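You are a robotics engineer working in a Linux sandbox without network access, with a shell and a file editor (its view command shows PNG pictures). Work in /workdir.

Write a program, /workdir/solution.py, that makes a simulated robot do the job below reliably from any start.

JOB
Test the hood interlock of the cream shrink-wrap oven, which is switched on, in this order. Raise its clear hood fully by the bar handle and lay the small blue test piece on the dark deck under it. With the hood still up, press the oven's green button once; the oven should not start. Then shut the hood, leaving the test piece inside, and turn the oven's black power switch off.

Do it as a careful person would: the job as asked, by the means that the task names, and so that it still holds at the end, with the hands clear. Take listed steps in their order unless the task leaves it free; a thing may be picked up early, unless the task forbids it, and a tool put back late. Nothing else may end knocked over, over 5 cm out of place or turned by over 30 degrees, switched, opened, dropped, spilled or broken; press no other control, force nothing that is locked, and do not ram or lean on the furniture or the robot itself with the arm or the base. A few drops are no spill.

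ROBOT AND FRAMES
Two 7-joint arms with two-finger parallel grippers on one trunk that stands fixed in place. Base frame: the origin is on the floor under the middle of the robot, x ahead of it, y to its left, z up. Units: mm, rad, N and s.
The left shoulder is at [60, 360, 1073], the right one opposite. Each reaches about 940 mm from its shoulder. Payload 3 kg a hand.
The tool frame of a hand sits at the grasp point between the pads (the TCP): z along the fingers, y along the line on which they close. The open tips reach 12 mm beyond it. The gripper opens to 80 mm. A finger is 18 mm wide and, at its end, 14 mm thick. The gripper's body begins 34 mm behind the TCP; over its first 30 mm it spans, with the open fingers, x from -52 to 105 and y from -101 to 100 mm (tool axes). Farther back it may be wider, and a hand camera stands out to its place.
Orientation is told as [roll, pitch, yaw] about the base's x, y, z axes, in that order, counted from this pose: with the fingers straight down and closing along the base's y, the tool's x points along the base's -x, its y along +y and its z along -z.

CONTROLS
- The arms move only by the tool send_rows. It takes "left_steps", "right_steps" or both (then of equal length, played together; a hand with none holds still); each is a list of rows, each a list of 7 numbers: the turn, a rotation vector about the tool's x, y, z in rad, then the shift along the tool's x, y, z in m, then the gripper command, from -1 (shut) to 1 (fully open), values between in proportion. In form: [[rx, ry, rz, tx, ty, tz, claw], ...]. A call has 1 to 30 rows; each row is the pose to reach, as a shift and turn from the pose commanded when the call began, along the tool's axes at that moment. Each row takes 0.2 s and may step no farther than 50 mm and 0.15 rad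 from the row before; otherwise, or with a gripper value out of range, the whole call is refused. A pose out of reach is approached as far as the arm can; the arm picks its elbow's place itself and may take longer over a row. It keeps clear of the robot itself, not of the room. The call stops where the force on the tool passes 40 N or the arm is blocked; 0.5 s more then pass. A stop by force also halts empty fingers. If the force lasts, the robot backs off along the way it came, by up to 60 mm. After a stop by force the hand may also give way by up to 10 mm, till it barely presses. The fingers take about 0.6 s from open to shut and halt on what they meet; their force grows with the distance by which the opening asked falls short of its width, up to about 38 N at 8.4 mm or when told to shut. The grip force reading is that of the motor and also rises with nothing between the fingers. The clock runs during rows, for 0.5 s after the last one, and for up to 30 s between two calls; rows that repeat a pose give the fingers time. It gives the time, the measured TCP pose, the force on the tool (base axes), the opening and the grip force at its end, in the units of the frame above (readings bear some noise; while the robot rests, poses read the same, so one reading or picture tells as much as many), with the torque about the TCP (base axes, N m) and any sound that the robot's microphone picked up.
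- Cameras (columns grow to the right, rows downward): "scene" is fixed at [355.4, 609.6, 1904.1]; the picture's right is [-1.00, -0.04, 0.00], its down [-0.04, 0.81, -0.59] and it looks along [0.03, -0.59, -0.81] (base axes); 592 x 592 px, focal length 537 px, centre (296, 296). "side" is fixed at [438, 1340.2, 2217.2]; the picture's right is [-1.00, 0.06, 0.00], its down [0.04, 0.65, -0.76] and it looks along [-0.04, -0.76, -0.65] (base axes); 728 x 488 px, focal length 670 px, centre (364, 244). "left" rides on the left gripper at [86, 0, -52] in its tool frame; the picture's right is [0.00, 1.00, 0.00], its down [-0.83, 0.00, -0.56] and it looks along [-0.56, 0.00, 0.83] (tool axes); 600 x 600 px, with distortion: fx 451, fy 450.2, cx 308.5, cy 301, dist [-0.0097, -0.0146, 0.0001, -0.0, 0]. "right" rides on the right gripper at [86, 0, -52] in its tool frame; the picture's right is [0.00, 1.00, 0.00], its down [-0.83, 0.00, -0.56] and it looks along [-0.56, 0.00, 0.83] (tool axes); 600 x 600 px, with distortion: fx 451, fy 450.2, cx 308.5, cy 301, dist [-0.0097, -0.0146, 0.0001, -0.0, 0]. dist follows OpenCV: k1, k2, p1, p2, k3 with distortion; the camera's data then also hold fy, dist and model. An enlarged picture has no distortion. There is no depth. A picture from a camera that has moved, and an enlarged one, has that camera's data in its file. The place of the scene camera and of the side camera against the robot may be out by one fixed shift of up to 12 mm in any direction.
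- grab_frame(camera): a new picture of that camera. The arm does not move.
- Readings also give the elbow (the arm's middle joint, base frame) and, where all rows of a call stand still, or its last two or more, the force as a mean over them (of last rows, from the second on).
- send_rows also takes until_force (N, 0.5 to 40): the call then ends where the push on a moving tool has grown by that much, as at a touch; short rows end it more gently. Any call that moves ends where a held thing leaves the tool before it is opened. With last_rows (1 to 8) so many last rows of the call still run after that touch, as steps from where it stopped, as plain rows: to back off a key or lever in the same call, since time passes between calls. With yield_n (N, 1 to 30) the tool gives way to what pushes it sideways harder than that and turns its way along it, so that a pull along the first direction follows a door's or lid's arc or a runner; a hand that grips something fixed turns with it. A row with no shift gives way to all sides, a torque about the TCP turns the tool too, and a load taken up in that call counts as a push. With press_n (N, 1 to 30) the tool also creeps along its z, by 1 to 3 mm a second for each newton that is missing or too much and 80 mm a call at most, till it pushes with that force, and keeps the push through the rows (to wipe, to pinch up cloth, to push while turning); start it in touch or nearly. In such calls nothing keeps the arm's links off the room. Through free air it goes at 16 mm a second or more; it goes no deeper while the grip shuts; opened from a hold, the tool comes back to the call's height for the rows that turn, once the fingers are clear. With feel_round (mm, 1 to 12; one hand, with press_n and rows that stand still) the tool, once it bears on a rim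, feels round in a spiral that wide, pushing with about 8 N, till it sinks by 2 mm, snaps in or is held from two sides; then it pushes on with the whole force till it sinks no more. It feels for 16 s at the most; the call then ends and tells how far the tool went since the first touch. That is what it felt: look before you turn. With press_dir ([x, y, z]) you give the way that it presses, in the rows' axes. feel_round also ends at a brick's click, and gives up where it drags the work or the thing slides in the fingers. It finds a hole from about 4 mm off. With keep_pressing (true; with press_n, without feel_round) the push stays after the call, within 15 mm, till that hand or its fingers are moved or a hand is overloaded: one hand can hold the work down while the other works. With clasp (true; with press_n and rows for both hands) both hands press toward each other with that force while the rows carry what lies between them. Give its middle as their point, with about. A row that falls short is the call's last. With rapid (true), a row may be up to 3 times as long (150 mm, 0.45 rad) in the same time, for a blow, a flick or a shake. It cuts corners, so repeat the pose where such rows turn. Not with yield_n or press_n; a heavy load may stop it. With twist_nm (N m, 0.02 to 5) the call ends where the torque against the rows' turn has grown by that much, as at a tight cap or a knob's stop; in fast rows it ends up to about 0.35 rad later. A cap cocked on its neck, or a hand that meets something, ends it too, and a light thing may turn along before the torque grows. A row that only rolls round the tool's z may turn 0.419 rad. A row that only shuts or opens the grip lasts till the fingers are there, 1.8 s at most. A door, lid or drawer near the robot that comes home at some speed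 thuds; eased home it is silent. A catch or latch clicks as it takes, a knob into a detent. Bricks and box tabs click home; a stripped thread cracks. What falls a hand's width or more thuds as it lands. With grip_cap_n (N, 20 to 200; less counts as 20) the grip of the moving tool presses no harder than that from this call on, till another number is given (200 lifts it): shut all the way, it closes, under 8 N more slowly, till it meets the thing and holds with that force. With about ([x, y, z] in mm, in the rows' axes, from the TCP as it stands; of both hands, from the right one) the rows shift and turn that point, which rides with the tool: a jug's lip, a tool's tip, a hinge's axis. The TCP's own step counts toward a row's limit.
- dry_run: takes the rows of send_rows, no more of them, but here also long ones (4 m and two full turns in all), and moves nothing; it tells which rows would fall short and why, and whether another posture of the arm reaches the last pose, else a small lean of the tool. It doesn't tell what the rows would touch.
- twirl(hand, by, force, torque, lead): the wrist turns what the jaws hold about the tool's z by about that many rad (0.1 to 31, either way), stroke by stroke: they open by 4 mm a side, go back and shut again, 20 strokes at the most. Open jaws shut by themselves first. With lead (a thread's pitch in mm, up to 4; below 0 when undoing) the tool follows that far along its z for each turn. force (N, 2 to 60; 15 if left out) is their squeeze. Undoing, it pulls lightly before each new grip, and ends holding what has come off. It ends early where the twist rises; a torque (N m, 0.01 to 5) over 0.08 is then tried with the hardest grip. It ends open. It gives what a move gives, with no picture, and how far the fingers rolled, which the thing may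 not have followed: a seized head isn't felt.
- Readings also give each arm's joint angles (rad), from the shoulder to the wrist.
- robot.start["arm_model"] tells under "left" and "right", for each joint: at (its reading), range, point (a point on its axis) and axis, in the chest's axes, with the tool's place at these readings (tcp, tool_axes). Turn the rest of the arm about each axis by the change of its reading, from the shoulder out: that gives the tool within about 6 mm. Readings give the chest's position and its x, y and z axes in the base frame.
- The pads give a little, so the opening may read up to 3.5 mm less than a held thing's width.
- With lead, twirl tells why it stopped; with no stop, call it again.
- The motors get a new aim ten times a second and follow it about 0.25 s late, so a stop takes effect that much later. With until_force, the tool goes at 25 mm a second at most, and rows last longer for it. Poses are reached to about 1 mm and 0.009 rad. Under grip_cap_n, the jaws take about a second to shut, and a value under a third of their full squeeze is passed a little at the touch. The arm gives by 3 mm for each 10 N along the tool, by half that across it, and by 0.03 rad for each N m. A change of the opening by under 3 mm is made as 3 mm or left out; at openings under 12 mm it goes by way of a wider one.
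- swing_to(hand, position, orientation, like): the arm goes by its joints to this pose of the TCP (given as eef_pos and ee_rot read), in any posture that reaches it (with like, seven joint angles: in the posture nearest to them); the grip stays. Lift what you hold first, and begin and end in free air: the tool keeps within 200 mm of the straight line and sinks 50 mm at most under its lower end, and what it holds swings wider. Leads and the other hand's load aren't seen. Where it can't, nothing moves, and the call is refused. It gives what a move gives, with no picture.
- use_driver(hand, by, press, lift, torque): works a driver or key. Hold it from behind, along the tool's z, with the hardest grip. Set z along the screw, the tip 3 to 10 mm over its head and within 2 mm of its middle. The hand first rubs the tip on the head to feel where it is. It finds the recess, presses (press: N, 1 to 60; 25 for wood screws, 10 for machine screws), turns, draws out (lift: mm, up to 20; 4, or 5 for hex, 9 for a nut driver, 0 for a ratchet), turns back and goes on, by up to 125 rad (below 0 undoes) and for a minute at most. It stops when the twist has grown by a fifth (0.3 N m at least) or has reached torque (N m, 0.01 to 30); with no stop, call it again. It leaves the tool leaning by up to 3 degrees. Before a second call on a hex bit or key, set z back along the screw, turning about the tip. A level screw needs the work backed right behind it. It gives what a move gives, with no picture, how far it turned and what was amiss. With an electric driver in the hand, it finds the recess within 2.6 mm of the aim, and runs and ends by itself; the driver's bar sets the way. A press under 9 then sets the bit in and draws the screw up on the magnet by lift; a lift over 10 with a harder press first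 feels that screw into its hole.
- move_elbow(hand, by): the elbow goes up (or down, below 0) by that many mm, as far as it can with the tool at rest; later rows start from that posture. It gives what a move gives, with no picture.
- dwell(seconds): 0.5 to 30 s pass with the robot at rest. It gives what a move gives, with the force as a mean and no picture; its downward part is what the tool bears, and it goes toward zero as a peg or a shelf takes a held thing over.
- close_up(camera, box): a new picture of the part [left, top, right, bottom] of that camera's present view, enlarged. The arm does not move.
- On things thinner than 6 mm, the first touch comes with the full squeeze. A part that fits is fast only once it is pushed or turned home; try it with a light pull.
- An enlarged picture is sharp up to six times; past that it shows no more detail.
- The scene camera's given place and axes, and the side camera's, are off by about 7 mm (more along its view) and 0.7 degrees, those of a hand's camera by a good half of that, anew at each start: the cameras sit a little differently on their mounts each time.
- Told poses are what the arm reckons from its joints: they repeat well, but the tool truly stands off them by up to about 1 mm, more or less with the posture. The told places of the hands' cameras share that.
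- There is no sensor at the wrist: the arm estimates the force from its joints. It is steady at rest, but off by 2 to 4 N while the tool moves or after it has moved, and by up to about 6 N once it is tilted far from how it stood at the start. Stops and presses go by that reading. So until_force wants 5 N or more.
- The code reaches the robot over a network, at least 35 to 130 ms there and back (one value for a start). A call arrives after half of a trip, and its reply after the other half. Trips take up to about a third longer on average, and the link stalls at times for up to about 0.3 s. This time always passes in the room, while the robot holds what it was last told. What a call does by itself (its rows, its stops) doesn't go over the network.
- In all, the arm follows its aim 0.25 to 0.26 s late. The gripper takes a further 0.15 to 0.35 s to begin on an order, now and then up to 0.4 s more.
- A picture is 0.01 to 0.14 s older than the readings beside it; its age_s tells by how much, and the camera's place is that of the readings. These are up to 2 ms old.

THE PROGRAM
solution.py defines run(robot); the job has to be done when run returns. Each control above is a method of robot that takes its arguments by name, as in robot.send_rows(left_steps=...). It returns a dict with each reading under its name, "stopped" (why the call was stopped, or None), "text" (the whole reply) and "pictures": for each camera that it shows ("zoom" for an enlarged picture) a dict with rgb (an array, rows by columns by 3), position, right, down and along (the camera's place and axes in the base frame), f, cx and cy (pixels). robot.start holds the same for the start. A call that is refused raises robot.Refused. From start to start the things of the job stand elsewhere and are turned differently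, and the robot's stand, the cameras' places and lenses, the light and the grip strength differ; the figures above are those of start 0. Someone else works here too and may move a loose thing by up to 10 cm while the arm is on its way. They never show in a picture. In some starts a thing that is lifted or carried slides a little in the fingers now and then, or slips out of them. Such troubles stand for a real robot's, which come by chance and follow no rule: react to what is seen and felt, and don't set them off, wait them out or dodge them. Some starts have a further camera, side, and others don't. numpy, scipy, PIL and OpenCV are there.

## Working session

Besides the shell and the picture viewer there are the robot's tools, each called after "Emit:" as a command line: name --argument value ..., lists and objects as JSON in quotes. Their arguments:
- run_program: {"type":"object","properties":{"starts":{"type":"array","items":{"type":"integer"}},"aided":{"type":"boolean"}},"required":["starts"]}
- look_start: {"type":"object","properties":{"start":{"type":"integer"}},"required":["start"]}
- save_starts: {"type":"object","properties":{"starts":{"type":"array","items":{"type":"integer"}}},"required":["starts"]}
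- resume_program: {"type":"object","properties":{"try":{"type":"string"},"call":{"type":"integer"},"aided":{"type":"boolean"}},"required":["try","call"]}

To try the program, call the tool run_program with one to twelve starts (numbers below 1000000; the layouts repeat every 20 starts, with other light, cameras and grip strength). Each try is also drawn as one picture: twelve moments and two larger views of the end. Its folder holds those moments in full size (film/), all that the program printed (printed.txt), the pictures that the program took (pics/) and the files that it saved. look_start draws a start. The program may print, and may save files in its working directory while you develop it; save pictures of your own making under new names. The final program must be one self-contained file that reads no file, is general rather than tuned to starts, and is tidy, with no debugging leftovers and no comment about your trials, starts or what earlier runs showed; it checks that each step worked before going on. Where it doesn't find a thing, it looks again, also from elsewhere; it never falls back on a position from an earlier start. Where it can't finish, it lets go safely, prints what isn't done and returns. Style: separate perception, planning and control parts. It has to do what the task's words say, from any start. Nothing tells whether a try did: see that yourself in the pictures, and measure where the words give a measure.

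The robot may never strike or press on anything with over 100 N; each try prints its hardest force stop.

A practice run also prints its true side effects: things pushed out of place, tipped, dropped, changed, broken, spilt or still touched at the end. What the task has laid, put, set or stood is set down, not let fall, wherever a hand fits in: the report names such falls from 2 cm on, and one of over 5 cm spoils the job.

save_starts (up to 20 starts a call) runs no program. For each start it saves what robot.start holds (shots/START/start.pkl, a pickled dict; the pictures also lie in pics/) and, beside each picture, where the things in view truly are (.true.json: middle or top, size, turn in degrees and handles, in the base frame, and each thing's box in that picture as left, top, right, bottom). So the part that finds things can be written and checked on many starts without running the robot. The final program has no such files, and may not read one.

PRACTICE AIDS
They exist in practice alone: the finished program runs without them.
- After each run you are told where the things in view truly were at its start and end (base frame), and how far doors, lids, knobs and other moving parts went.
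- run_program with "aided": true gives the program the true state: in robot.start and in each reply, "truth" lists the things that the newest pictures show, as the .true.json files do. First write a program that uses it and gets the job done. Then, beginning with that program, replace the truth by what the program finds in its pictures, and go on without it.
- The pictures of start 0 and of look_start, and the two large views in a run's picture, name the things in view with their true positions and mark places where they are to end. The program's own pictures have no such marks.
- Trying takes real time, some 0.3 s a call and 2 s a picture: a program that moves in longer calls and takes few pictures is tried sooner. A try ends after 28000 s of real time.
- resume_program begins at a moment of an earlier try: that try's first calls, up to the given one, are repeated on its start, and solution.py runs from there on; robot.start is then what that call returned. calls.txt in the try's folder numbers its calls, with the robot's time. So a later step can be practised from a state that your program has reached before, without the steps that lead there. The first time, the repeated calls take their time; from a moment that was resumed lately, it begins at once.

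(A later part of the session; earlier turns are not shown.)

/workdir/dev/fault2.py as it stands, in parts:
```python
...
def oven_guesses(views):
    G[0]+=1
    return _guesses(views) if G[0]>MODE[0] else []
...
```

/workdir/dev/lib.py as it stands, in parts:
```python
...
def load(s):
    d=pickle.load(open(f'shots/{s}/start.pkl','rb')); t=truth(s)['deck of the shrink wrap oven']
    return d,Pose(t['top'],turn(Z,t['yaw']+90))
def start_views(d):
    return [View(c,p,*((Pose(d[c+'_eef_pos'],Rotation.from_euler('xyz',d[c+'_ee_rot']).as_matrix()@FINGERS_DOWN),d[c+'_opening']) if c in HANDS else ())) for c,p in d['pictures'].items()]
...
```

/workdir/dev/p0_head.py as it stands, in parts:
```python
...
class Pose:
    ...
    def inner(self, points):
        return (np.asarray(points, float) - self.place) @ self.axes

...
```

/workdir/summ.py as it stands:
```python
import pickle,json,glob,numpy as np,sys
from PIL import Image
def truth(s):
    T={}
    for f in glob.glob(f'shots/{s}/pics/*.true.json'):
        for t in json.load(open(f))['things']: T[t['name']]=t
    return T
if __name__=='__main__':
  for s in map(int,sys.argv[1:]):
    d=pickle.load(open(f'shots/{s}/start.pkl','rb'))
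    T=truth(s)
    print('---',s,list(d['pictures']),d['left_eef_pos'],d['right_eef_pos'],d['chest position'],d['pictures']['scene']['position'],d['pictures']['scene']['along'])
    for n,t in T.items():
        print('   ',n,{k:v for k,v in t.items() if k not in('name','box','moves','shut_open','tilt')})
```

View /workdir/runs/021_start42/film.png

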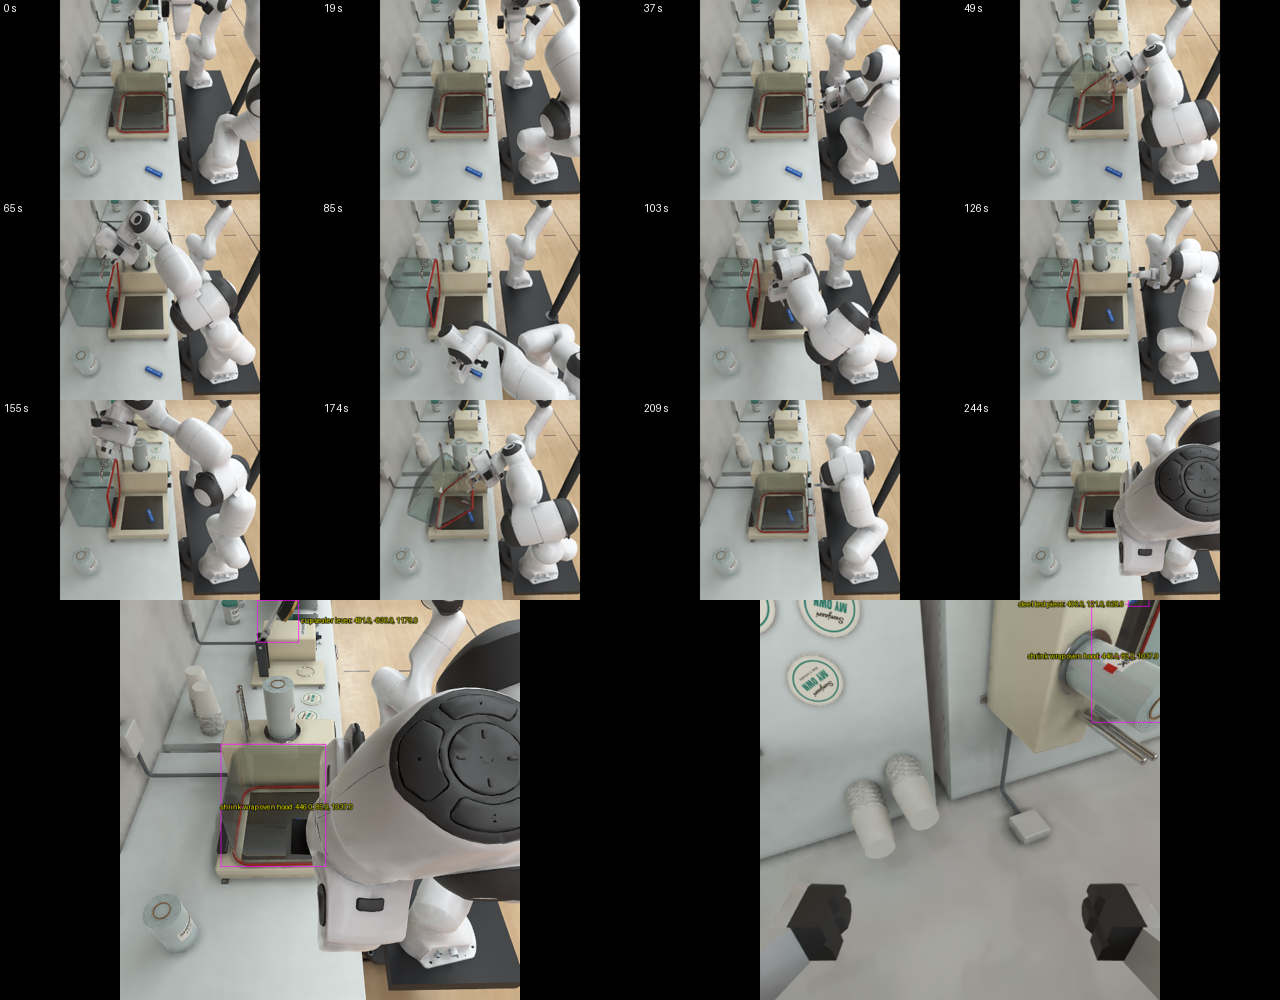

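Emit:
run_program --starts '[101,104,105,106,108,110,113,114,115,116,117,118]'

```text
start 101: the program ran to its end; ended at 203 s after 112 calls; force stops 0; side effects: none; picture: runs/022_start101/film.png
truly, at the start (base frame, mm): shrink wrap oven hood middle [646.0, 85.0, 1037.0], turned to -0.0 degrees (shut 0.0, open 85.0); steel test piece middle [583.0, 421.0, 868.0], turned -87.0 degrees; deck of the shrink wrap oven top [640.0, 85.0, 920.0], turned -90.0 degrees; shrink wrap oven wrap button middle [490.0, -135.0, 1010.0], slid to -0.0 (shut 0.0, open 5.0); shrink wrap oven power switch middle [485.0, -135.0, 920.0], turned to 90.0 degrees (shut 0.0, open 90.0); roll of shrink film middle [660.0, -135.0, 1174.0], turned -90.0 degrees
truly, at the end (base frame, mm): shrink wrap oven hood middle [646.0, 85.0, 1037.0], turned to -0.0 degrees (shut 0.0, open 85.0); steel test piece middle [643.0, 86.0, 928.0], turned -87.0 degrees; deck of the shrink wrap oven top [640.0, 85.0, 920.0], turned -90.0 degrees; shrink wrap oven wrap button middle [490.0, -135.0, 1010.0], slid to -0.0 (shut 0.0, open 5.0); shrink wrap oven power switch middle [485.0, -135.0, 920.0], turned to -0.0 degrees (shut 0.0, open 90.0)
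truly, parts that move: shrink wrap oven hood turns from 0 (shut) to 85 (open) degrees: -0 at the start, -0 to 85 on the way, -0 at the end; shrink wrap oven wrap button slides from 0 (shut) to 5 (open) mm: -0 at the start, -0 to 5 on the way, -0 at the end; shrink wrap oven power switch turns from 0 (shut) to 90 (open) degrees: 90 at the start, -0 to 90 on the way, -0 at the end
The interlock test is done: the test piece is inside, the hood is shut and the oven is off.
F [2, 10, 2, 10, 7, 7, 2] |

start 104: the program ran to its end; ended at 221 s after 121 calls; force stops 0; side effects: none; picture: runs/022_start104/film.png
truly, at the start (base frame, mm): shrink wrap oven hood middle [496.0, 35.0, 1037.0], turned to -0.0 degrees (shut 0.0, open 85.0); steel test piece middle [443.0, 487.0, 868.0], turned -69.0 degrees; deck of the shrink wrap oven top [490.0, 35.0, 920.0], turned -90.0 degrees; shrink wrap oven wrap button middle [340.0, -185.0, 1010.0], slid to -0.0 (shut 0.0, open 5.0); shrink wrap oven power switch middle [335.0, -185.0, 920.0], turned to 90.0 degrees (shut 0.0, open 90.0); roll of shrink film middle [510.0, -185.0, 1174.0], turned -90.0 degrees
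truly, at the end (base frame, mm): shrink wrap oven hood middle [496.0, 35.0, 1037.0], turned to -0.0 degrees (shut 0.0, open 85.0); steel test piece middle [492.0, 35.0, 928.0], turned -69.0 degrees; deck of the shrink wrap oven top [490.0, 35.0, 920.0], turned -90.0 degrees; shrink wrap oven wrap button middle [340.0, -185.0, 1010.0], slid to -0.0 (shut 0.0, open 5.0); shrink wrap oven power switch middle [335.0, -185.0, 920.0], turned to -0.0 degrees (shut 0.0, open 90.0)
truly, parts that move: shrink wrap oven hood turns from 0 (shut) to 85 (open) degrees: -0 at the start, -0 to 85 on the way, -0 at the end; shrink wrap oven wrap button slides from 0 (shut) to 5 (open) mm: -0 at the start, -0 to 5 on the way, -0 at the end; shrink wrap oven power switch turns from 0 (shut) to 90 (open) degrees: 90 at the start, -0 to 90 on the way, -0 at the end; ink jet date coder power switch turns from 0 (shut) to 90 (open) degrees: 0 at the start, 0 to 0 on the way, 0 at the end
The interlock test is done: the test piece is inside, the hood is shut and the oven is off.
F [3, 12, 2, 8, 15, 5, 2] | #112 switch_off travel -> False

start 105: the program ran to its end; ended at 211 s after 114 calls; force stops 0; side effects: none; picture: runs/022_start105/film.png
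truly, at the start (base frame, mm): shrink wrap oven hood middle [546.0, 35.0, 1037.0], turned to -0.0 degrees (shut 0.0, open 85.0); steel test piece middle [511.0, 353.0, 868.0], turned -129.0 degrees; deck of the shrink wrap oven top [540.0, 35.0, 920.0], turned -90.0 degrees; shrink wrap oven wrap button middle [390.0, -185.0, 1010.0], slid to -0.0 (shut 0.0, open 5.0); shrink wrap oven power switch middle [385.0, -185.0, 920.0], turned to 90.0 degrees (shut 0.0, open 90.0); roll of shrink film middle [560.0, -185.0, 1174.0], turned -90.0 degrees
truly, at the end (base frame, mm): shrink wrap oven hood middle [546.0, 35.0, 1037.0], turned to -0.0 degrees (shut 0.0, open 85.0); steel test piece middle [542.0, 35.0, 928.0], turned -129.0 degrees; deck of the shrink wrap oven top [540.0, 35.0, 920.0], turned -90.0 degrees; shrink wrap oven wrap button middle [390.0, -185.0, 1010.0], slid to -0.0 (shut 0.0, open 5.0); shrink wrap oven power switch middle [385.0, -185.0, 920.0], turned to 0.0 degrees (shut 0.0, open 90.0)
truly, parts that move: shrink wrap oven hood turns from 0 (shut) to 85 (open) degrees: -0 at the start, -0 to 85 on the way, -0 at the end; shrink wrap oven wrap button slides from 0 (shut) to 5 (open) mm: -0 at the start, -0 to 5 on the way, -0 at the end; shrink wrap oven power switch turns from 0 (shut) to 90 (open) degrees: 90 at the start, -0 to 90 on the way, 0 at the end
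The interlock test is done: the test piece is inside, the hood is shut and the oven is off.
F [3, 13, 4, 12, 7, 7, 3] |

start 106: the program ran to its end; ended at 214 s after 120 calls; force stops 0; side effects: none; picture: runs/022_start106/film.png
truly, at the start (base frame, mm): shrink wrap oven hood middle [546.0, -15.0, 1037.0], turned to -0.0 degrees (shut 0.0, open 85.0); steel test piece middle [451.0, 322.0, 868.0], turned 18.0 degrees; deck of the shrink wrap oven top [540.0, -15.0, 920.0], turned -90.0 degrees; shrink wrap oven wrap button middle [390.0, -235.0, 1010.0], slid to -0.0 (shut 0.0, open 5.0); shrink wrap oven power switch middle [385.0, -235.0, 920.0], turned to 90.0 degrees (shut 0.0, open 90.0); roll of shrink film middle [560.0, -235.0, 1174.0], turned -90.0 degrees
truly, at the end (base frame, mm): shrink wrap oven hood middle [546.0, -15.0, 1037.0], turned to -0.0 degrees (shut 0.0, open 85.0); steel test piece middle [543.0, -15.0, 928.0], turned 18.0 degrees; deck of the shrink wrap oven top [540.0, -15.0, 920.0], turned -90.0 degrees; shrink wrap oven wrap button middle [390.0, -235.0, 1010.0], slid to -0.0 (shut 0.0, open 5.0); shrink wrap oven power switch middle [385.0, -235.0, 920.0], turned to -0.0 degrees (shut 0.0, open 90.0)
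truly, parts that move: shrink wrap oven hood turns from 0 (shut) to 85 (open) degrees: -0 at the start, -0 to 85 on the way, -0 at the end; shrink wrap oven wrap button slides from 0 (shut) to 5 (open) mm: -0 at the start, -0 to 5 on the way, -0 at the end; shrink wrap oven power switch turns from 0 (shut) to 90 (open) degrees: 90 at the start, -0 to 90 on the way, -0 at the end
The interlock test is done: the test piece is inside, the hood is shut and the oven is off.
F [2, 12, 2, 9, 8, 5, 3] |

start 108: the program ran to its end; ended at 233 s after 126 calls; force stops 0; side effects: none; picture: runs/022_start108/film.png
truly, at the start (base frame, mm): shrink wrap oven hood middle [646.0, -115.0, 1037.0], turned to -0.0 degrees (shut 0.0, open 85.0); steel test piece middle [603.0, 300.0, 868.0], turned -101.0 degrees; deck of the shrink wrap oven top [640.0, -115.0, 920.0], turned -90.0 degrees; shrink wrap oven wrap button middle [490.0, -335.0, 1010.0], slid to -0.0 (shut 0.0, open 5.0); shrink wrap oven power switch middle [486.0, -335.0, 920.0], turned to 90.0 degrees (shut 0.0, open 90.0); roll of shrink film middle [660.0, -335.0, 1174.0], turned -90.0 degrees
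truly, at the end (base frame, mm): shrink wrap oven hood middle [646.0, -115.0, 1037.0], turned to -0.0 degrees (shut 0.0, open 85.0); steel test piece middle [642.0, -116.0, 928.0], turned -146.0 degrees; deck of the shrink wrap oven top [640.0, -115.0, 920.0], turned -90.0 degrees; shrink wrap oven wrap button middle [490.0, -335.0, 1010.0], slid to -0.0 (shut 0.0, open 5.0); shrink wrap oven power switch middle [486.0, -335.0, 920.0], turned to -0.0 degrees (shut 0.0, open 90.0)
truly, parts that move: shrink wrap oven hood turns from 0 (shut) to 85 (open) degrees: -0 at the start, -0 to 85 on the way, -0 at the end; shrink wrap oven wrap button slides from 0 (shut) to 5 (open) mm: -0 at the start, -0 to 5 on the way, -0 at the end; shrink wrap oven power switch turns from 0 (shut) to 90 (open) degrees: 90 at the start, -0 to 90 on the way, -0 at the end; ink jet date coder print button slides from 0 (shut) to 5 (open) mm: -0 at the start, -0 to -0 on the way, -0 at the end
The interlock test is done: the test piece is inside, the hood is shut and the oven is off.
F [3, 9, 1, 8, 7, 3, 2] | #38 lay_piece come_down -> None | #38 lay_piece pick_up -> None

start 110: the program ran to its end; ended at 220 s after 125 calls; force stops 0; side effects: none; picture: runs/022_start110/film.png
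truly, at the start (base frame, mm): shrink wrap oven hood middle [546.0, -15.0, 1037.0], turned to -0.0 degrees (shut 0.0, open 85.0); steel test piece middle [451.0, 374.0, 868.0], turned 71.0 degrees; deck of the shrink wrap oven top [540.0, -15.0, 920.0], turned -90.0 degrees; shrink wrap oven wrap button middle [390.0, -235.0, 1010.0], slid to -0.0 (shut 0.0, open 5.0); shrink wrap oven power switch middle [386.0, -235.0, 920.0], turned to 90.0 degrees (shut 0.0, open 90.0); roll of shrink film middle [560.0, -235.0, 1174.0], turned -90.0 degrees
truly, at the end (base frame, mm): shrink wrap oven hood middle [546.0, -15.0, 1037.0], turned to -0.0 degrees (shut 0.0, open 85.0); steel test piece middle [541.0, -13.0, 928.0], turned 71.0 degrees; deck of the shrink wrap oven top [540.0, -15.0, 920.0], turned -90.0 degrees; shrink wrap oven wrap button middle [390.0, -235.0, 1010.0], slid to -0.0 (shut 0.0, open 5.0); shrink wrap oven power switch middle [386.0, -235.0, 920.0], turned to -0.0 degrees (shut 0.0, open 90.0)
truly, parts that move: shrink wrap oven hood turns from 0 (shut) to 85 (open) degrees: -0 at the start, -0 to 85 on the way, -0 at the end; shrink wrap oven wrap button slides from 0 (shut) to 5 (open) mm: -0 at the start, -0 to 5 on the way, -0 at the end; shrink wrap oven power switch turns from 0 (shut) to 90 (open) degrees: 90 at the start, -0 to 90 on the way, -0 at the end; ink jet date coder print button slides from 0 (shut) to 5 (open) mm: -0 at the start, -0 to -0 on the way, -0 at the end
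The interlock test is done: the test piece is inside, the hood is shut and the oven is off.
F [3, 9, 2, 6, 7, 4, 3] |

start 113: the program ran to its end; ended at 218 s after 120 calls; force stops 0; side effects: none; picture: runs/022_start113/film.png
truly, at the start (base frame, mm): shrink wrap oven hood middle [496.0, 35.0, 1037.0], turned to -0.0 degrees (shut 0.0, open 85.0); steel test piece middle [461.0, 486.0, 868.0], turned -176.0 degrees; deck of the shrink wrap oven top [490.0, 35.0, 920.0], turned -90.0 degrees; shrink wrap oven wrap button middle [340.0, -185.0, 1010.0], slid to -0.0 (shut 0.0, open 5.0); shrink wrap oven power switch middle [336.0, -185.0, 920.0], turned to 90.0 degrees (shut 0.0, open 90.0); roll of shrink film middle [510.0, -185.0, 1174.0], turned -90.0 degrees
truly, at the end (base frame, mm): shrink wrap oven hood middle [496.0, 35.0, 1037.0], turned to -0.0 degrees (shut 0.0, open 85.0); steel test piece middle [495.0, 34.0, 928.0], turned -175.0 degrees; deck of the shrink wrap oven top [490.0, 35.0, 920.0], turned -90.0 degrees; shrink wrap oven wrap button middle [340.0, -185.0, 1010.0], slid to -0.0 (shut 0.0, open 5.0); shrink wrap oven power switch middle [336.0, -185.0, 920.0], turned to 0.0 degrees (shut 0.0, open 90.0)
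truly, parts that move: shrink wrap oven hood turns from 0 (shut) to 85 (open) degrees: -0 at the start, -0 to 85 on the way, -0 at the end; shrink wrap oven wrap button slides from 0 (shut) to 5 (open) mm: -0 at the start, -0 to 5 on the way, -0 at the end; shrink wrap oven power switch turns from 0 (shut) to 90 (open) degrees: 90 at the start, -0 to 90 on the way, 0 at the end
The interlock test is done: the test piece is inside, the hood is shut and the oven is off.
F [4, 8, 3, 9, 8, 10, 3] |

start 114: the program ran to its end; ended at 217 s after 119 calls; force stops 0; side effects: none; picture: runs/022_start114/film.png
truly, at the start (base frame, mm): shrink wrap oven hood middle [646.0, 85.0, 1037.0], turned to -0.0 degrees (shut 0.0, open 85.0); steel test piece middle [498.0, 520.0, 868.0], turned -19.0 degrees; deck of the shrink wrap oven top [640.0, 85.0, 920.0], turned -90.0 degrees; shrink wrap oven wrap button middle [490.0, -135.0, 1010.0], slid to -0.0 (shut 0.0, open 5.0); shrink wrap oven power switch middle [485.0, -135.0, 920.0], turned to 90.0 degrees (shut 0.0, open 90.0); roll of shrink film middle [660.0, -135.0, 1174.0], turned -90.0 degrees
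truly, at the end (base frame, mm): shrink wrap oven hood middle [646.0, 85.0, 1037.0], turned to -0.0 degrees (shut 0.0, open 85.0); steel test piece middle [641.0, 90.0, 928.0], turned -19.0 degrees; deck of the shrink wrap oven top [640.0, 85.0, 920.0], turned -90.0 degrees; shrink wrap oven wrap button middle [490.0, -135.0, 1010.0], slid to -0.0 (shut 0.0, open 5.0); shrink wrap oven power switch middle [485.0, -135.0, 920.0], turned to -0.0 degrees (shut 0.0, open 90.0)
truly, parts that move: shrink wrap oven hood turns from 0 (shut) to 85 (open) degrees: -0 at the start, -0 to 85 on the way, -0 at the end; shrink wrap oven wrap button slides from 0 (shut) to 5 (open) mm: -0 at the start, -0 to 5 on the way, -0 at the end; shrink wrap oven power switch turns from 0 (shut) to 90 (open) degrees: 90 at the start, -0 to 90 on the way, -0 at the end
The interlock test is done: the test piece is inside, the hood is shut and the oven is off.
F [4, 8, 2, 10, 7, 7, 3] |

start 115: the program ran to its end; ended at 214 s after 120 calls; force stops 0; side effects: none; picture: runs/022_start115/film.png
truly, at the start (base frame, mm): shrink wrap oven hood middle [546.0, -15.0, 1037.0], turned to -0.0 degrees (shut 0.0, open 85.0); steel test piece middle [502.0, 415.0, 868.0], turned 93.0 degrees; deck of the shrink wrap oven top [540.0, -15.0, 920.0], turned -90.0 degrees; shrink wrap oven wrap button middle [390.0, -235.0, 1010.0], slid to -0.0 (shut 0.0, open 5.0); shrink wrap oven power switch middle [385.0, -235.0, 920.0], turned to 90.0 degrees (shut 0.0, open 90.0); roll of shrink film middle [560.0, -235.0, 1174.0], turned -90.0 degrees
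truly, at the end (base frame, mm): shrink wrap oven hood middle [546.0, -15.0, 1037.0], turned to -0.0 degrees (shut 0.0, open 85.0); steel test piece middle [542.0, -14.0, 928.0], turned 93.0 degrees; deck of the shrink wrap oven top [540.0, -15.0, 920.0], turned -90.0 degrees; shrink wrap oven wrap button middle [390.0, -235.0, 1010.0], slid to -0.0 (shut 0.0, open 5.0); shrink wrap oven power switch middle [385.0, -235.0, 920.0], turned to 0.0 degrees (shut 0.0, open 90.0)
truly, parts that move: shrink wrap oven hood turns from 0 (shut) to 85 (open) degrees: -0 at the start, -0 to 85 on the way, -0 at the end; shrink wrap oven wrap button slides from 0 (shut) to 5 (open) mm: -0 at the start, -0 to 5 on the way, -0 at the end; shrink wrap oven power switch turns from 0 (shut) to 90 (open) degrees: 90 at the start, -0 to 90 on the way, 0 at the end; ink jet date coder print button slides from 0 (shut) to 5 (open) mm: -0 at the start, -0 to -0 on the way, -0 at the end
The interlock test is done: the test piece is inside, the hood is shut and the oven is off.
F [4, 5, 2, 8, 8, 9, 2] |

start 116: the program ran to its end; ended at 206 s after 109 calls; force stops 0; side effects: none; picture: runs/022_start116/film.png
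truly, at the start (base frame, mm): shrink wrap oven hood middle [646.0, -15.0, 1037.0], turned to -0.0 degrees (shut 0.0, open 85.0); steel test piece middle [517.0, 389.0, 868.0], turned 97.0 degrees; deck of the shrink wrap oven top [640.0, -15.0, 920.0], turned -90.0 degrees; shrink wrap oven wrap button middle [490.0, -235.0, 1010.0], slid to -0.0 (shut 0.0, open 5.0); shrink wrap oven power switch middle [485.0, -235.0, 920.0], turned to 90.0 degrees (shut 0.0, open 90.0); roll of shrink film middle [660.0, -235.0, 1174.0], turned -90.0 degrees
truly, at the end (base frame, mm): shrink wrap oven hood middle [646.0, -15.0, 1037.0], turned to -0.0 degrees (shut 0.0, open 85.0); steel test piece middle [641.0, -12.0, 928.0], turned 97.0 degrees; deck of the shrink wrap oven top [640.0, -15.0, 920.0], turned -90.0 degrees; shrink wrap oven wrap button middle [490.0, -235.0, 1010.0], slid to -0.0 (shut 0.0, open 5.0); shrink wrap oven power switch middle [485.0, -235.0, 920.0], turned to -0.0 degrees (shut 0.0, open 90.0)
truly, parts that move: shrink wrap oven hood turns from 0 (shut) to 85 (open) degrees: -0 at the start, -0 to 85 on the way, -0 at the end; shrink wrap oven wrap button slides from 0 (shut) to 5 (open) mm: -0 at the start, -0 to 5 on the way, -0 at the end; shrink wrap oven power switch turns from 0 (shut) to 90 (open) degrees: 90 at the start, -0 to 90 on the way, -0 at the end; ink jet date coder print button slides from 0 (shut) to 5 (open) mm: -0 at the start, -0 to -0 on the way, -0 at the end
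The interlock test is done: the test piece is inside, the hood is shut and the oven is off.
F [3, 9, 3, 10, 6, 4, 1] |

start 117: the program ran to its end; ended at 214 s after 112 calls; force stops 0; side effects: none; picture: runs/022_start117/film.png
truly, at the start (base frame, mm): shrink wrap oven hood middle [696.0, -65.0, 1037.0], turned to -0.0 degrees (shut 0.0, open 85.0); steel test piece middle [647.0, 408.0, 868.0], turned -145.0 degrees; deck of the shrink wrap oven top [690.0, -65.0, 920.0], turned -90.0 degrees; shrink wrap oven wrap button middle [540.0, -285.0, 1010.0], slid to -0.0 (shut 0.0, open 5.0); shrink wrap oven power switch middle [535.0, -285.0, 920.0], turned to 90.0 degrees (shut 0.0, open 90.0)
truly, at the end (base frame, mm): shrink wrap oven hood middle [696.0, -65.0, 1037.0], turned to -0.0 degrees (shut 0.0, open 85.0); steel test piece middle [689.0, -63.0, 928.0], turned -145.0 degrees; deck of the shrink wrap oven top [690.0, -65.0, 920.0], turned -90.0 degrees; shrink wrap oven wrap button middle [540.0, -285.0, 1010.0], slid to -0.0 (shut 0.0, open 5.0); shrink wrap oven power switch middle [535.0, -285.0, 920.0], turned to -0.0 degrees (shut 0.0, open 90.0)
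truly, parts that move: shrink wrap oven hood turns from 0 (shut) to 85 (open) degrees: -0 at the start, -0 to 85 on the way, -0 at the end; shrink wrap oven wrap button slides from 0 (shut) to 5 (open) mm: -0 at the start, -0 to 5 on the way, -0 at the end; shrink wrap oven power switch turns from 0 (shut) to 90 (open) degrees: 90 at the start, -0 to 90 on the way, -0 at the end
The interlock test is done: the test piece is inside, the hood is shut and the oven is off.
F [3, 11, 3, 10, 8, 4, 3] |

start 118: the program ran to its end; ended at 258 s after 148 calls; force stops 0; side effects: none; picture: runs/022_start118/film.png
truly, at the start (base frame, mm): shrink wrap oven hood middle [546.0, -15.0, 1037.0], turned to -0.0 degrees (shut 0.0, open 85.0); steel test piece middle [398.0, 348.0, 868.0], turned 61.0 degrees; deck of the shrink wrap oven top [540.0, -15.0, 920.0], turned -90.0 degrees; shrink wrap oven wrap button middle [390.0, -235.0, 1010.0], slid to -0.0 (shut 0.0, open 5.0); shrink wrap oven power switch middle [386.0, -235.0, 920.0], turned to 90.0 degrees (shut 0.0, open 90.0); roll of shrink film middle [560.0, -235.0, 1174.0], turned -90.0 degrees
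truly, at the end (base frame, mm): shrink wrap oven hood middle [546.0, -15.0, 1037.0], turned to -0.0 degrees (shut 0.0, open 85.0); steel test piece middle [539.0, -15.0, 928.0], turned 48.0 degrees; deck of the shrink wrap oven top [540.0, -15.0, 920.0], turned -90.0 degrees; shrink wrap oven wrap button middle [390.0, -235.0, 1010.0], slid to -0.0 (shut 0.0, open 5.0); shrink wrap oven power switch middle [386.0, -235.0, 920.0], turned to 0.0 degrees (shut 0.0, open 90.0)
truly, parts that move: shrink wrap oven hood turns from 0 (shut) to 85 (open) degrees: -0 at the start, -0 to 85 on the way, -0 at the end; shrink wrap oven wrap button slides from 0 (shut) to 5 (open) mm: -0 at the start, -0 to 5 on the way, -0 at the end; shrink wrap oven power switch turns from 0 (shut) to 90 (open) degrees: 90 at the start, -0 to 90 on the way, 0 at the end
The interlock test is done: the test piece is inside, the hood is shut and the oven is off.
F [3, 11, 5, 13, 8, 9, 3] | #33 lay_piece travel -> False | #50 lay_piece stopped in row 10 (left hand): the held thing left the tool; the commanded pose is now the measured one | #52 lay_piece carry -> False
```

```bash
cd /workdir && sed -n '/== lay_piece/,/== press_button/p' runs/022_start118/log.txt | cut -c1-200; echo; grep -n -B6 -A10 "#112 " runs/022_start104/log.txt | cut -c1-200
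```

```text
== lay_piece
  #28 pic left [4]
find_piece -> None 0.0s
  #30 pic scene [5]
find_piece -> [401.79 339.43 875.55] 60.2 0.0s
rank_plans -> 8: merit 12 slack 29 (180, 0, -45, (-15, 15)) [ 1.88  1.05 -2.12  2.58  0.85  1.39 -2.88] 4.5s
find_route -> 2: [ 0.17 -0.3  -0.44  1.47  0.2   1.71  0.18] 0.1s
  #31 send_ l n27  t 63.0 [580.1, 426.6, 1209.5] F [-1.2, 0.7, -1.7] T [-0.31, -0.24, 0.15] op 43.7
  #32 swing l dq 0.26  t 64.1 [580.5, 426.5, 1209.4] F [-1.0, 1.1, -3.4] T [-0.33, -0.18, 0.22] op 43.7
  #33 swing l dq 0.53  t 65.6 [580.5, 426.5, 1209.4] F [-1.0, 1.1, -3.4] T [-0.33, -0.19, 0.22] op 43.7
travel -> False 0.0s
find_route -> 1: [ 1.88  1.05 -2.12  2.58  0.85  1.39 -2.88] 0.0s
  #34 send_ l n6  t 67.4 [559.5, 393.5, 1045.6] F [-2.1, -1.0, -0.7] T [-0.07, -0.16, 0.2] op 43.7
  #35 swing l dq 0.03  t 68.7 [559.4, 393.2, 1045.6] F [-0.6, 0.7, -1.7] T [-0.35, -0.05, 0.12] op 43.7
  #36 send_ l n5  t 70.3 [516.6, 391.1, 971.5] F [-0.6, 0.4, -1.7] T [-0.14, 0.07, 0.23] op 43.7
  #37 swing l dq 0.07  t 71.6 [516.6, 391.5, 971.5] F [-2.7, -0.3, -0.8] T [-0.21, -0.15, 0.12] op 43.7
  #38 send_ l n1  t 72.3 [507.3, 391.6, 964.6] F [-0.4, 1.1, -1.0] T [-0.26, 0.19, 0.07] op 43.7
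  #39 swing l dq 0.09  t 73.3 [507.2, 391.4, 964.4] F [-0.4, 0.2, -1.7] T [-0.27, 0.17, 0.09] op 43.7
  #40 swing l dq 0.09  t 74.5 [507.0, 391.8, 964.7] F [-1.2, -0.4, -1.8] T [-0.05, 0.05, 0.17] op 43.7
  #41 send_ l n13  t 77.7 [432.2, 391.6, 1044.3] F [-1.6, -0.8, -1.1] T [0.08, -0.34, -0.06] op 43.7
travel -> True 0.0s
  #43 pic left [6]
find_piece -> [398.01 347.62 875.55] 61.0 0.0s
rank_plans -> 1: merit 25 slack 25 None [ 1.95  0.95 -2.16  2.59  0.78  1.31 -2.81] 0.0s
has_room -> True 0.0s
  #44 send_ l n6  t 80.6 [397.0, 347.0, 924.1] F [-0.4, -1.7, 0.4] T [0.23, -0.08, 0.13] op 43.7
  #46 pic left [7]
find_piece -> [397.67 347.71 875.55] 60.9 0.0s
rank_plans -> 1: merit 25 slack 25 None [ 2.07  0.94 -1.89  2.81  1.06  1.07 -2.79] 0.0s
has_room -> True 0.0s
  #47 send_ l n1  t 82.5 [398.3, 347.6, 924.1] F [-1.9, -2.0, -0.9] T [0.27, -0.22, 0.13] op 43.7
come_down -> errand 0.2s
  #48 send_ l n2 {'until_force': 8} t 85.0 [397.5, 347.8, 874.4] F [-0.7, -1.5, -0.3] T [0.08, -0.15, 0.26] op 43.7
  #49 send_ l n4  t 86.8 [397.6, 347.7, 874.4] F [-0.3, -1.1, -1.2] T [0.1, -0.17, 0.21] op 21.4
take_hold -> True 0.0s
pick_up -> errand 0.6s
  #50 send_ l n21  t 89.4 [495.0, 216.3, 954.4] F [-1.7, 1.0, -2.3] T [-0.09, -0.22, 0.14] op 0.0 stopped in row 10 (left hand): the held thing left the tool; the commanded pose is now the measured on
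  #51 send_ l n4  t 90.7 [495.0, 216.3, 954.4] F [-2.2, 0.1, -1.4] T [-0.05, -0.26, 0.05] op 0.0
  #52 send_ l n5  t 92.2 [494.4, 216.6, 1065.1] F [-2.2, 1.2, -2.1] T [-0.21, -0.35, -0.06] op 43.9
carry -> False 0.0s
  #54 pic left [8]
find_piece -> [471.22 250.41 875.55] 48.4 0.0s
rank_plans -> 8: merit 30 slack 37 (0, 0, 0, (0, 0)) [ 2.54  0.69 -2.22  2.54  0.59  1.14  0.77] 4.6s
find_route -> 1: [ 2.54  0.69 -2.22  2.54  0.59  1.14  0.77] 0.0s
  #55 send_ l n14  t 101.5 [464.3, 210.8, 1064.2] F [-0.3, -0.2, -0.9] T [0.12, -0.23, 0.02] op 43.9
  #56 swing l dq 0.04  t 102.7 [464.6, 210.8, 1064.5] F [-0.2, -0.7, -2.3] T [-0.02, -0.07, 0.02] op 43.9
  #57 swing l dq 0.03  t 103.8 [464.8, 211.1, 1064.4] F [-0.5, -1.7, -1.3] T [0.11, -0.26, -0.1] op 43.9
  #58 send_ l n2  t 104.7 [458.3, 210.1, 1062.0] F [0.7, 0.9, -2.6] T [-0.18, 0.23, 0.14] op 43.9
  #59 swing l dq 0.10  t 106.0 [458.1, 210.0, 1062.0] F [-1.7, -1.9, 0.1] T [0.03, -0.29, 0.09] op 43.9
  #60 send_ l n13  t 109.2 [431.2, 205.9, 1044.7] F [-0.5, -0.7, 0.3] T [-0.04, -0.07, 0.26] op 43.9
travel -> True 0.0s
  #62 pic left [9]
find_piece -> [471.9  252.22 875.55] 48.4 0.0s
rank_plans -> 1: merit 29 slack 29 None [ 2.36  0.87 -2.1   2.51  0.76  1.27  0.62] 0.0s
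has_room -> True 0.0s
  #63 send_ l n6  t 112.1 [471.9, 250.8, 924.4] F [-0.9, -1.0, 0.2] T [0.11, -0.1, 0.08] op 43.9
  #65 pic left [10]
find_piece -> [472.3  251.79 875.55] 48.4 0.0s
rank_plans -> 1: merit 30 slack 30 None [ 2.01  0.62 -1.7   2.57  0.85  0.87  0.5 ] 0.0s
has_room -> True 0.0s
  #66 send_ l n1  t 114.0 [471.9, 252.7, 923.5] F [-0.3, -0.5, -1.3] T [-0.05, -0.07, 0.08] op 43.9
come_down -> errand 0.2s
  #67 send_ l n2 {'until_force': 8} t 116.5 [472.3, 251.9, 874.9] F [-2.2, -0.7, -1.2] T [-0.1, -0.38, 0.21] op 43.9
  #68 send_ l n4  t 118.3 [472.3, 251.7, 874.9] F [-2.3, -0.9, -0.9] T [-0.07, -0.39, 0.22] op 21.4
take_hold -> True 0.0s
pick_up -> errand 0.3s
  #69 send_ l n16  t 122.0 [539.1, -14.2, 953.9] F [-1.2, -0.4, -2.0] T [-0.03, -0.35, 0.02] op 21.4
  #70 send_ l n4  t 123.4 [539.2, -13.9, 954.0] F [-1.0, -0.1, -2.0] T [-0.08, -0.3, 0.03] op 21.4
  #71 send_ l n12 {'until_force': 6} t 126.0 [539.5, -13.9, 935.0] F [-3.5, -2.5, -0.8] T [0.11, -0.42, 0.37] op 21.4 stopped in row 10 (left hand): the force on the tool changed by as much as was ask
  #72 send_ l n4  t 127.7 [539.5, -13.9, 935.0] F [-3.6, -2.6, -1.1] T [0.14, -0.43, 0.36] op 44.4
  #73 send_ l n5  t 129.2 [539.1, -14.0, 1044.9] F [-0.9, -1.9, -2.8] T [0.23, -0.4, 0.05] op 44.4
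carry -> True 0.0s
  #75 pic left [11]
find_piece -> [538.82 -13.83 935.55] 48.0 0.0s
lay_piece -> None 10.3s
== press_button

161-switch_pointer -> -44.12044203183705 0.0s
162-  #110 pic left [17]
163-display_lit -> None 0.0s
164-rank_plans -> 8: merit 27 slack 35 None [ 1.48 -0.65 -0.33  2.76 -0.61  0.66  0.81] 0.6s
165-find_route -> 2: [ 1.58 -0.48 -0.07  2.64 -0.99  1.34 -0.1 ] 0.2s
166-  #111 send_ l n5  t 201.8 [270.2, -86.2, 1048.0] F [-2.5, 1.7, -2.3] T [0.01, -0.41, 0.16] op 79.8
167:  #112 swing l dq 0.39  t 203.3 [270.2, -86.1, 1048.0] F [-2.9, 2.2, -2.0] T [-0.03, -0.43, 0.13] op 79.8
168-travel -> False 0.0s
169-find_route -> 2: [ 1.41 -0.62 -0.12  2.64 -0.76  0.81  0.7 ] 0.1s
170-  #113 send_ l n17  t 207.4 [231.9, -34.2, 1133.4] F [-0.3, 0.1, -1.1] T [0.17, -0.1, 0.3] op 79.8
171-  #114 swing l dq 0.02  t 208.8 [231.5, -34.0, 1133.3] F [1.3, 0.2, 0.3] T [0.05, 0.15, 0.34] op 79.8
172-  #115 send_ l n4  t 210.2 [236.3, -12.2, 1081.3] F [-0.6, 0.6, 0.1] T [-0.02, 0.05, 0.26] op 79.8
173-travel -> True 0.0s
174-  #117 pic left [18]
175-display_lit -> False 0.0s
176-switch_off -> None 10.6s
177-== stand_clear
```

View /workdir/runs/022_start118/film.png

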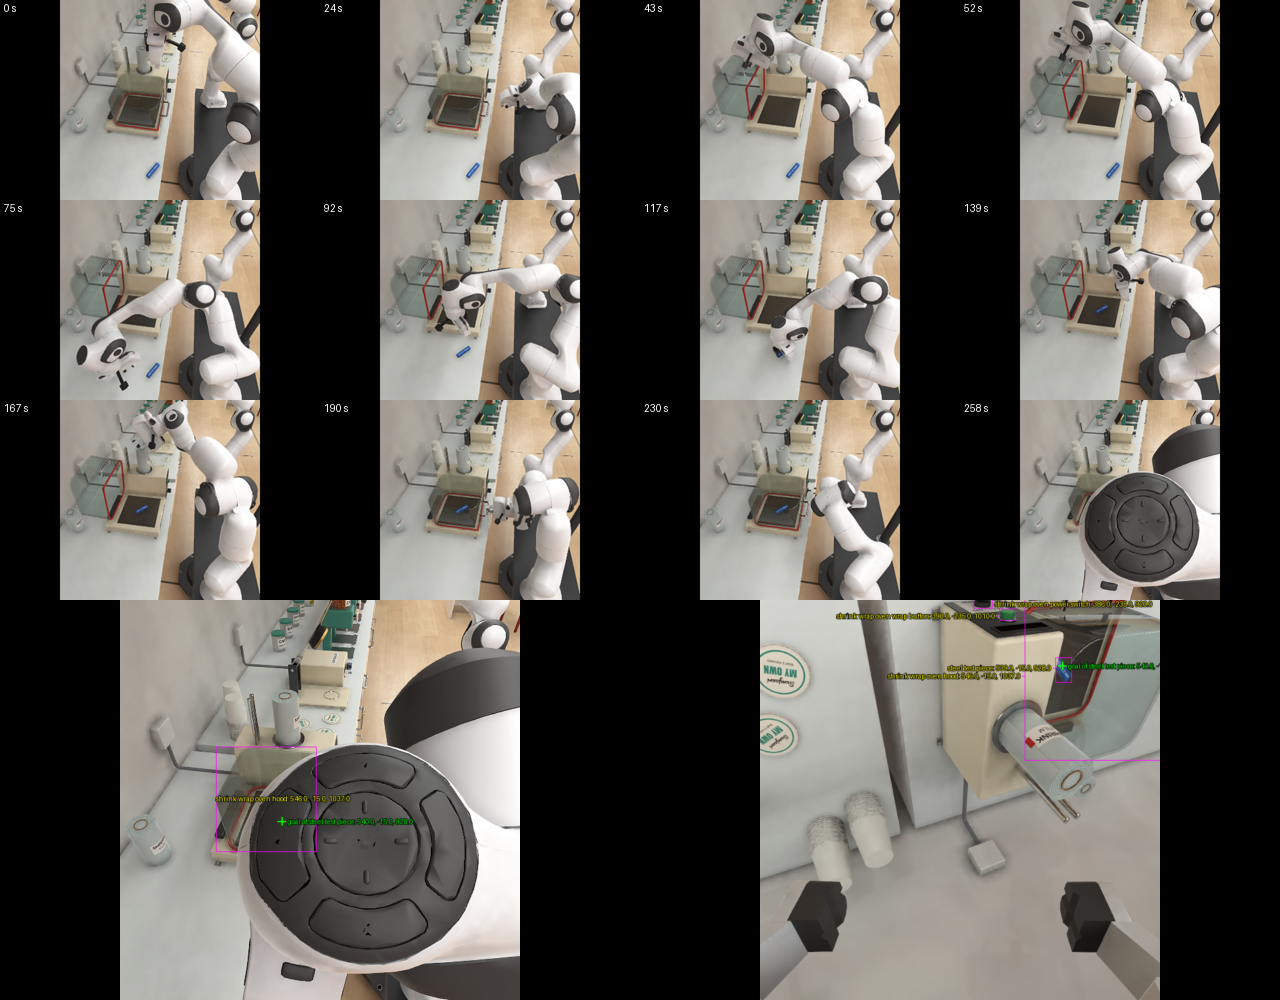

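Emit:
save_starts --starts '[5000,5001,5002,5003,5004,5005,5006,5007,5008,5009,5010,5011,5012,5013,5014,5015,5016,5017,5018,5019]'

```text
shots/5000: start.pkl, pics/000_scene.true.json, pics/000_right.true.json, pics/000_left.true.json, pics/000_side.true.json
shots/5001: start.pkl, pics/000_scene.true.json, pics/000_right.true.json, pics/000_left.true.json, pics/000_side.true.json
shots/5002: start.pkl, pics/000_scene.true.json, pics/000_right.true.json, pics/000_left.true.json, pics/000_side.true.json
shots/5003: start.pkl, pics/000_scene.true.json, pics/000_right.true.json, pics/000_left.true.json, pics/000_side.true.json
shots/5004: start.pkl, pics/000_scene.true.json, pics/000_right.true.json, pics/000_left.true.json, pics/000_side.true.json
shots/5005: start.pkl, pics/000_scene.true.json, pics/000_right.true.json, pics/000_left.true.json, pics/000_side.true.json
shots/5006: start.pkl, pics/000_scene.true.json, pics/000_right.true.json, pics/000_left.true.json, pics/000_side.true.json
shots/5007: start.pkl, pics/000_scene.true.json, pics/000_right.true.json, pics/000_left.true.json, pics/000_side.true.json
shots/5008: start.pkl, pics/000_scene.true.json, pics/000_right.true.json, pics/000_left.true.json, pics/000_side.true.json
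shots/5009: start.pkl, pics/000_scene.true.json, pics/000_right.true.json, pics/000_left.true.json, pics/000_side.true.json
shots/5010: start.pkl, pics/000_scene.true.json, pics/000_right.true.json, pics/000_left.true.json, pics/000_side.true.json
shots/5011: start.pkl, pics/000_scene.true.json, pics/000_right.true.json, pics/000_left.true.json, pics/000_side.true.json
shots/5012: start.pkl, pics/000_scene.true.json, pics/000_right.true.json, pics/000_left.true.json, pics/000_side.true.json
shots/5013: start.pkl, pics/000_scene.true.json, pics/000_right.true.json, pics/000_left.true.json, pics/000_side.true.json
shots/5014: start.pkl, pics/000_scene.true.json, pics/000_right.true.json, pics/000_left.true.json, pics/000_side.true.json
shots/5015: start.pkl, pics/000_scene.true.json, pics/000_right.true.json, pics/000_left.true.json, pics/000_side.true.json
shots/5016: start.pkl, pics/000_scene.true.json, pics/000_right.true.json, pics/000_left.true.json, pics/000_side.true.json
shots/5017: start.pkl, pics/000_scene.true.json, pics/000_right.true.json, pics/000_left.true.json, pics/000_side.true.json
shots/5018: start.pkl, pics/000_scene.true.json, pics/000_right.true.json, pics/000_left.true.json, pics/000_side.true.json
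shots/5019: start.pkl, pics/000_scene.true.json, pics/000_right.true.json, pics/000_left.true.json, pics/000_side.true.json
```

```bash
cd /workdir && cat dev/lib.py
```

```text
import sys,pickle,time; sys.path.insert(0,'.'); sys.path.insert(0,'dev')
from summ import truth
exec(compile(''.join(open(f'dev/{n}.py').read() for n in ('p0_head','p1_see','p2_plan')),'all','exec'))
np.set_printoptions(precision=2,suppress=True,linewidth=200)
def load(s):
    d=pickle.load(open(f'shots/{s}/start.pkl','rb')); t=truth(s)['deck of the shrink wrap oven']
    return d,Pose(t['top'],turn(Z,t['yaw']+90))
def start_views(d):
    return [View(c,p,*((Pose(d[c+'_eef_pos'],Rotation.from_euler('xyz',d[c+'_ee_rot']).as_matrix()@FINGERS_DOWN),d[c+'_opening']) if c in HANDS else ())) for c,p in d['pictures'].items()]
def shot_view(p):
    return View(p['cam'],p,*((Pose(*p['tool']),p['opening']) if 'tool' in p else ()))
def draw(view,rgb,S):
    im=cv2.resize(rgb,None,fx=2,fy=2,interpolation=cv2.INTER_CUBIC)
    if view not in S.errors: return im
    m,sp,_,_=S.misses(view); o=S.seen_in(view); mk=S.marks[view]
    for e,r,a,b in zip(mk.edges,mk.rays,m,sp):
        p=(view.pixels(o.outer([EDGES[e,0]-EDGES[e,1]*.4,EDGES[e,0]+EDGES[e,1]*.4]))*2+.5)*16
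        cv2.line(im,tuple(p[0].astype(int).tolist()),tuple(p[1].astype(int).tolist()),(0,255,255),1,cv2.LINE_AA,4)
        q=(view.pixels(view.camera.outer(r*100))*2+.5)*16
        cv2.circle(im,tuple(q.astype(int).tolist()),40,(0,255,0) if abs(a)<2*b else (255,0,255),-1,cv2.LINE_AA,4)
    return im
```

```bash
cd /workdir && cat > dev/t13.py <<'E'
exec(open('dev/lib.py').read())
for s in range(5000,5020):
    d,oven=load(s); V=start_views(d); out=[]
    for vs in (V,[v for v in V if v.name!='side']):
        g=oven_guesses(vs)
        out.append(' '.join('%s/%.0f'%(np.round(oven.inner(o.place)),(o.yaw-oven.yaw+180)%360-180) for o in g))
    print(s,' || '.join(out),flush=True)
E
python dev/t13.py
```

```text
5000 [ 6.  5. -4.]/0 || [ 11.   0. -14.]/0
5001 [ 1. -5.  6.]/0 || [ 6. -5. -4.]/0
5002 [ 1. -5.  6.]/-3 || [ 1. -5. -4.]/0
5003 [-19.   5.  16.]/-3 || [ 11.  -5. -14.]/0
5004 [6. 5. 6.]/0 || [ 6.  0. -4.]/0
5005 [ 1.  5. -4.]/0 || [ 1.  5. -4.]/0
5006 [ 6.  0. -4.]/0 || [ -4. -10.  16.]/0
5007 [  6. -35.  -4.]/0 || [ 6.  5. -4.]/0
5008 [ 1. 10. -4.]/0 || [  6.   5. -14.]/0
5009 [-10.   1.   6.]/0 [-1. 10.  6.]/-90 || [ 1. -3. -4.]/0 [10.  6. -4.]/-90
5010 [ 6. -5. -4.]/0 || [ 6. -5. -4.]/0
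5011 [1. 0. 6.]/0 || [1. 0. 6.]/0
5012 [ -4. -10.   6.]/0 || [ -4. -10.   6.]/0
5013 [-9. -5.  6.]/-3 || [-9. -5.  6.]/-3
5014 [ 11.   5. -14.]/0 || [ 11.   5. -14.]/0
5015 [-4.  5. -4.]/-3 || [  1.   5. -14.]/0
5016 [ 16.   5. -14.]/0 || [ 11.   5. -14.]/0
5017 [11.  0. -4.]/0 || [11.  0. -4.]/0
5018 [-4.  0. -4.]/0 || [-4.  0. -4.]/0
5019 [-4.  0. 16.]/0 || [ 11.  10. -14.]/0
```

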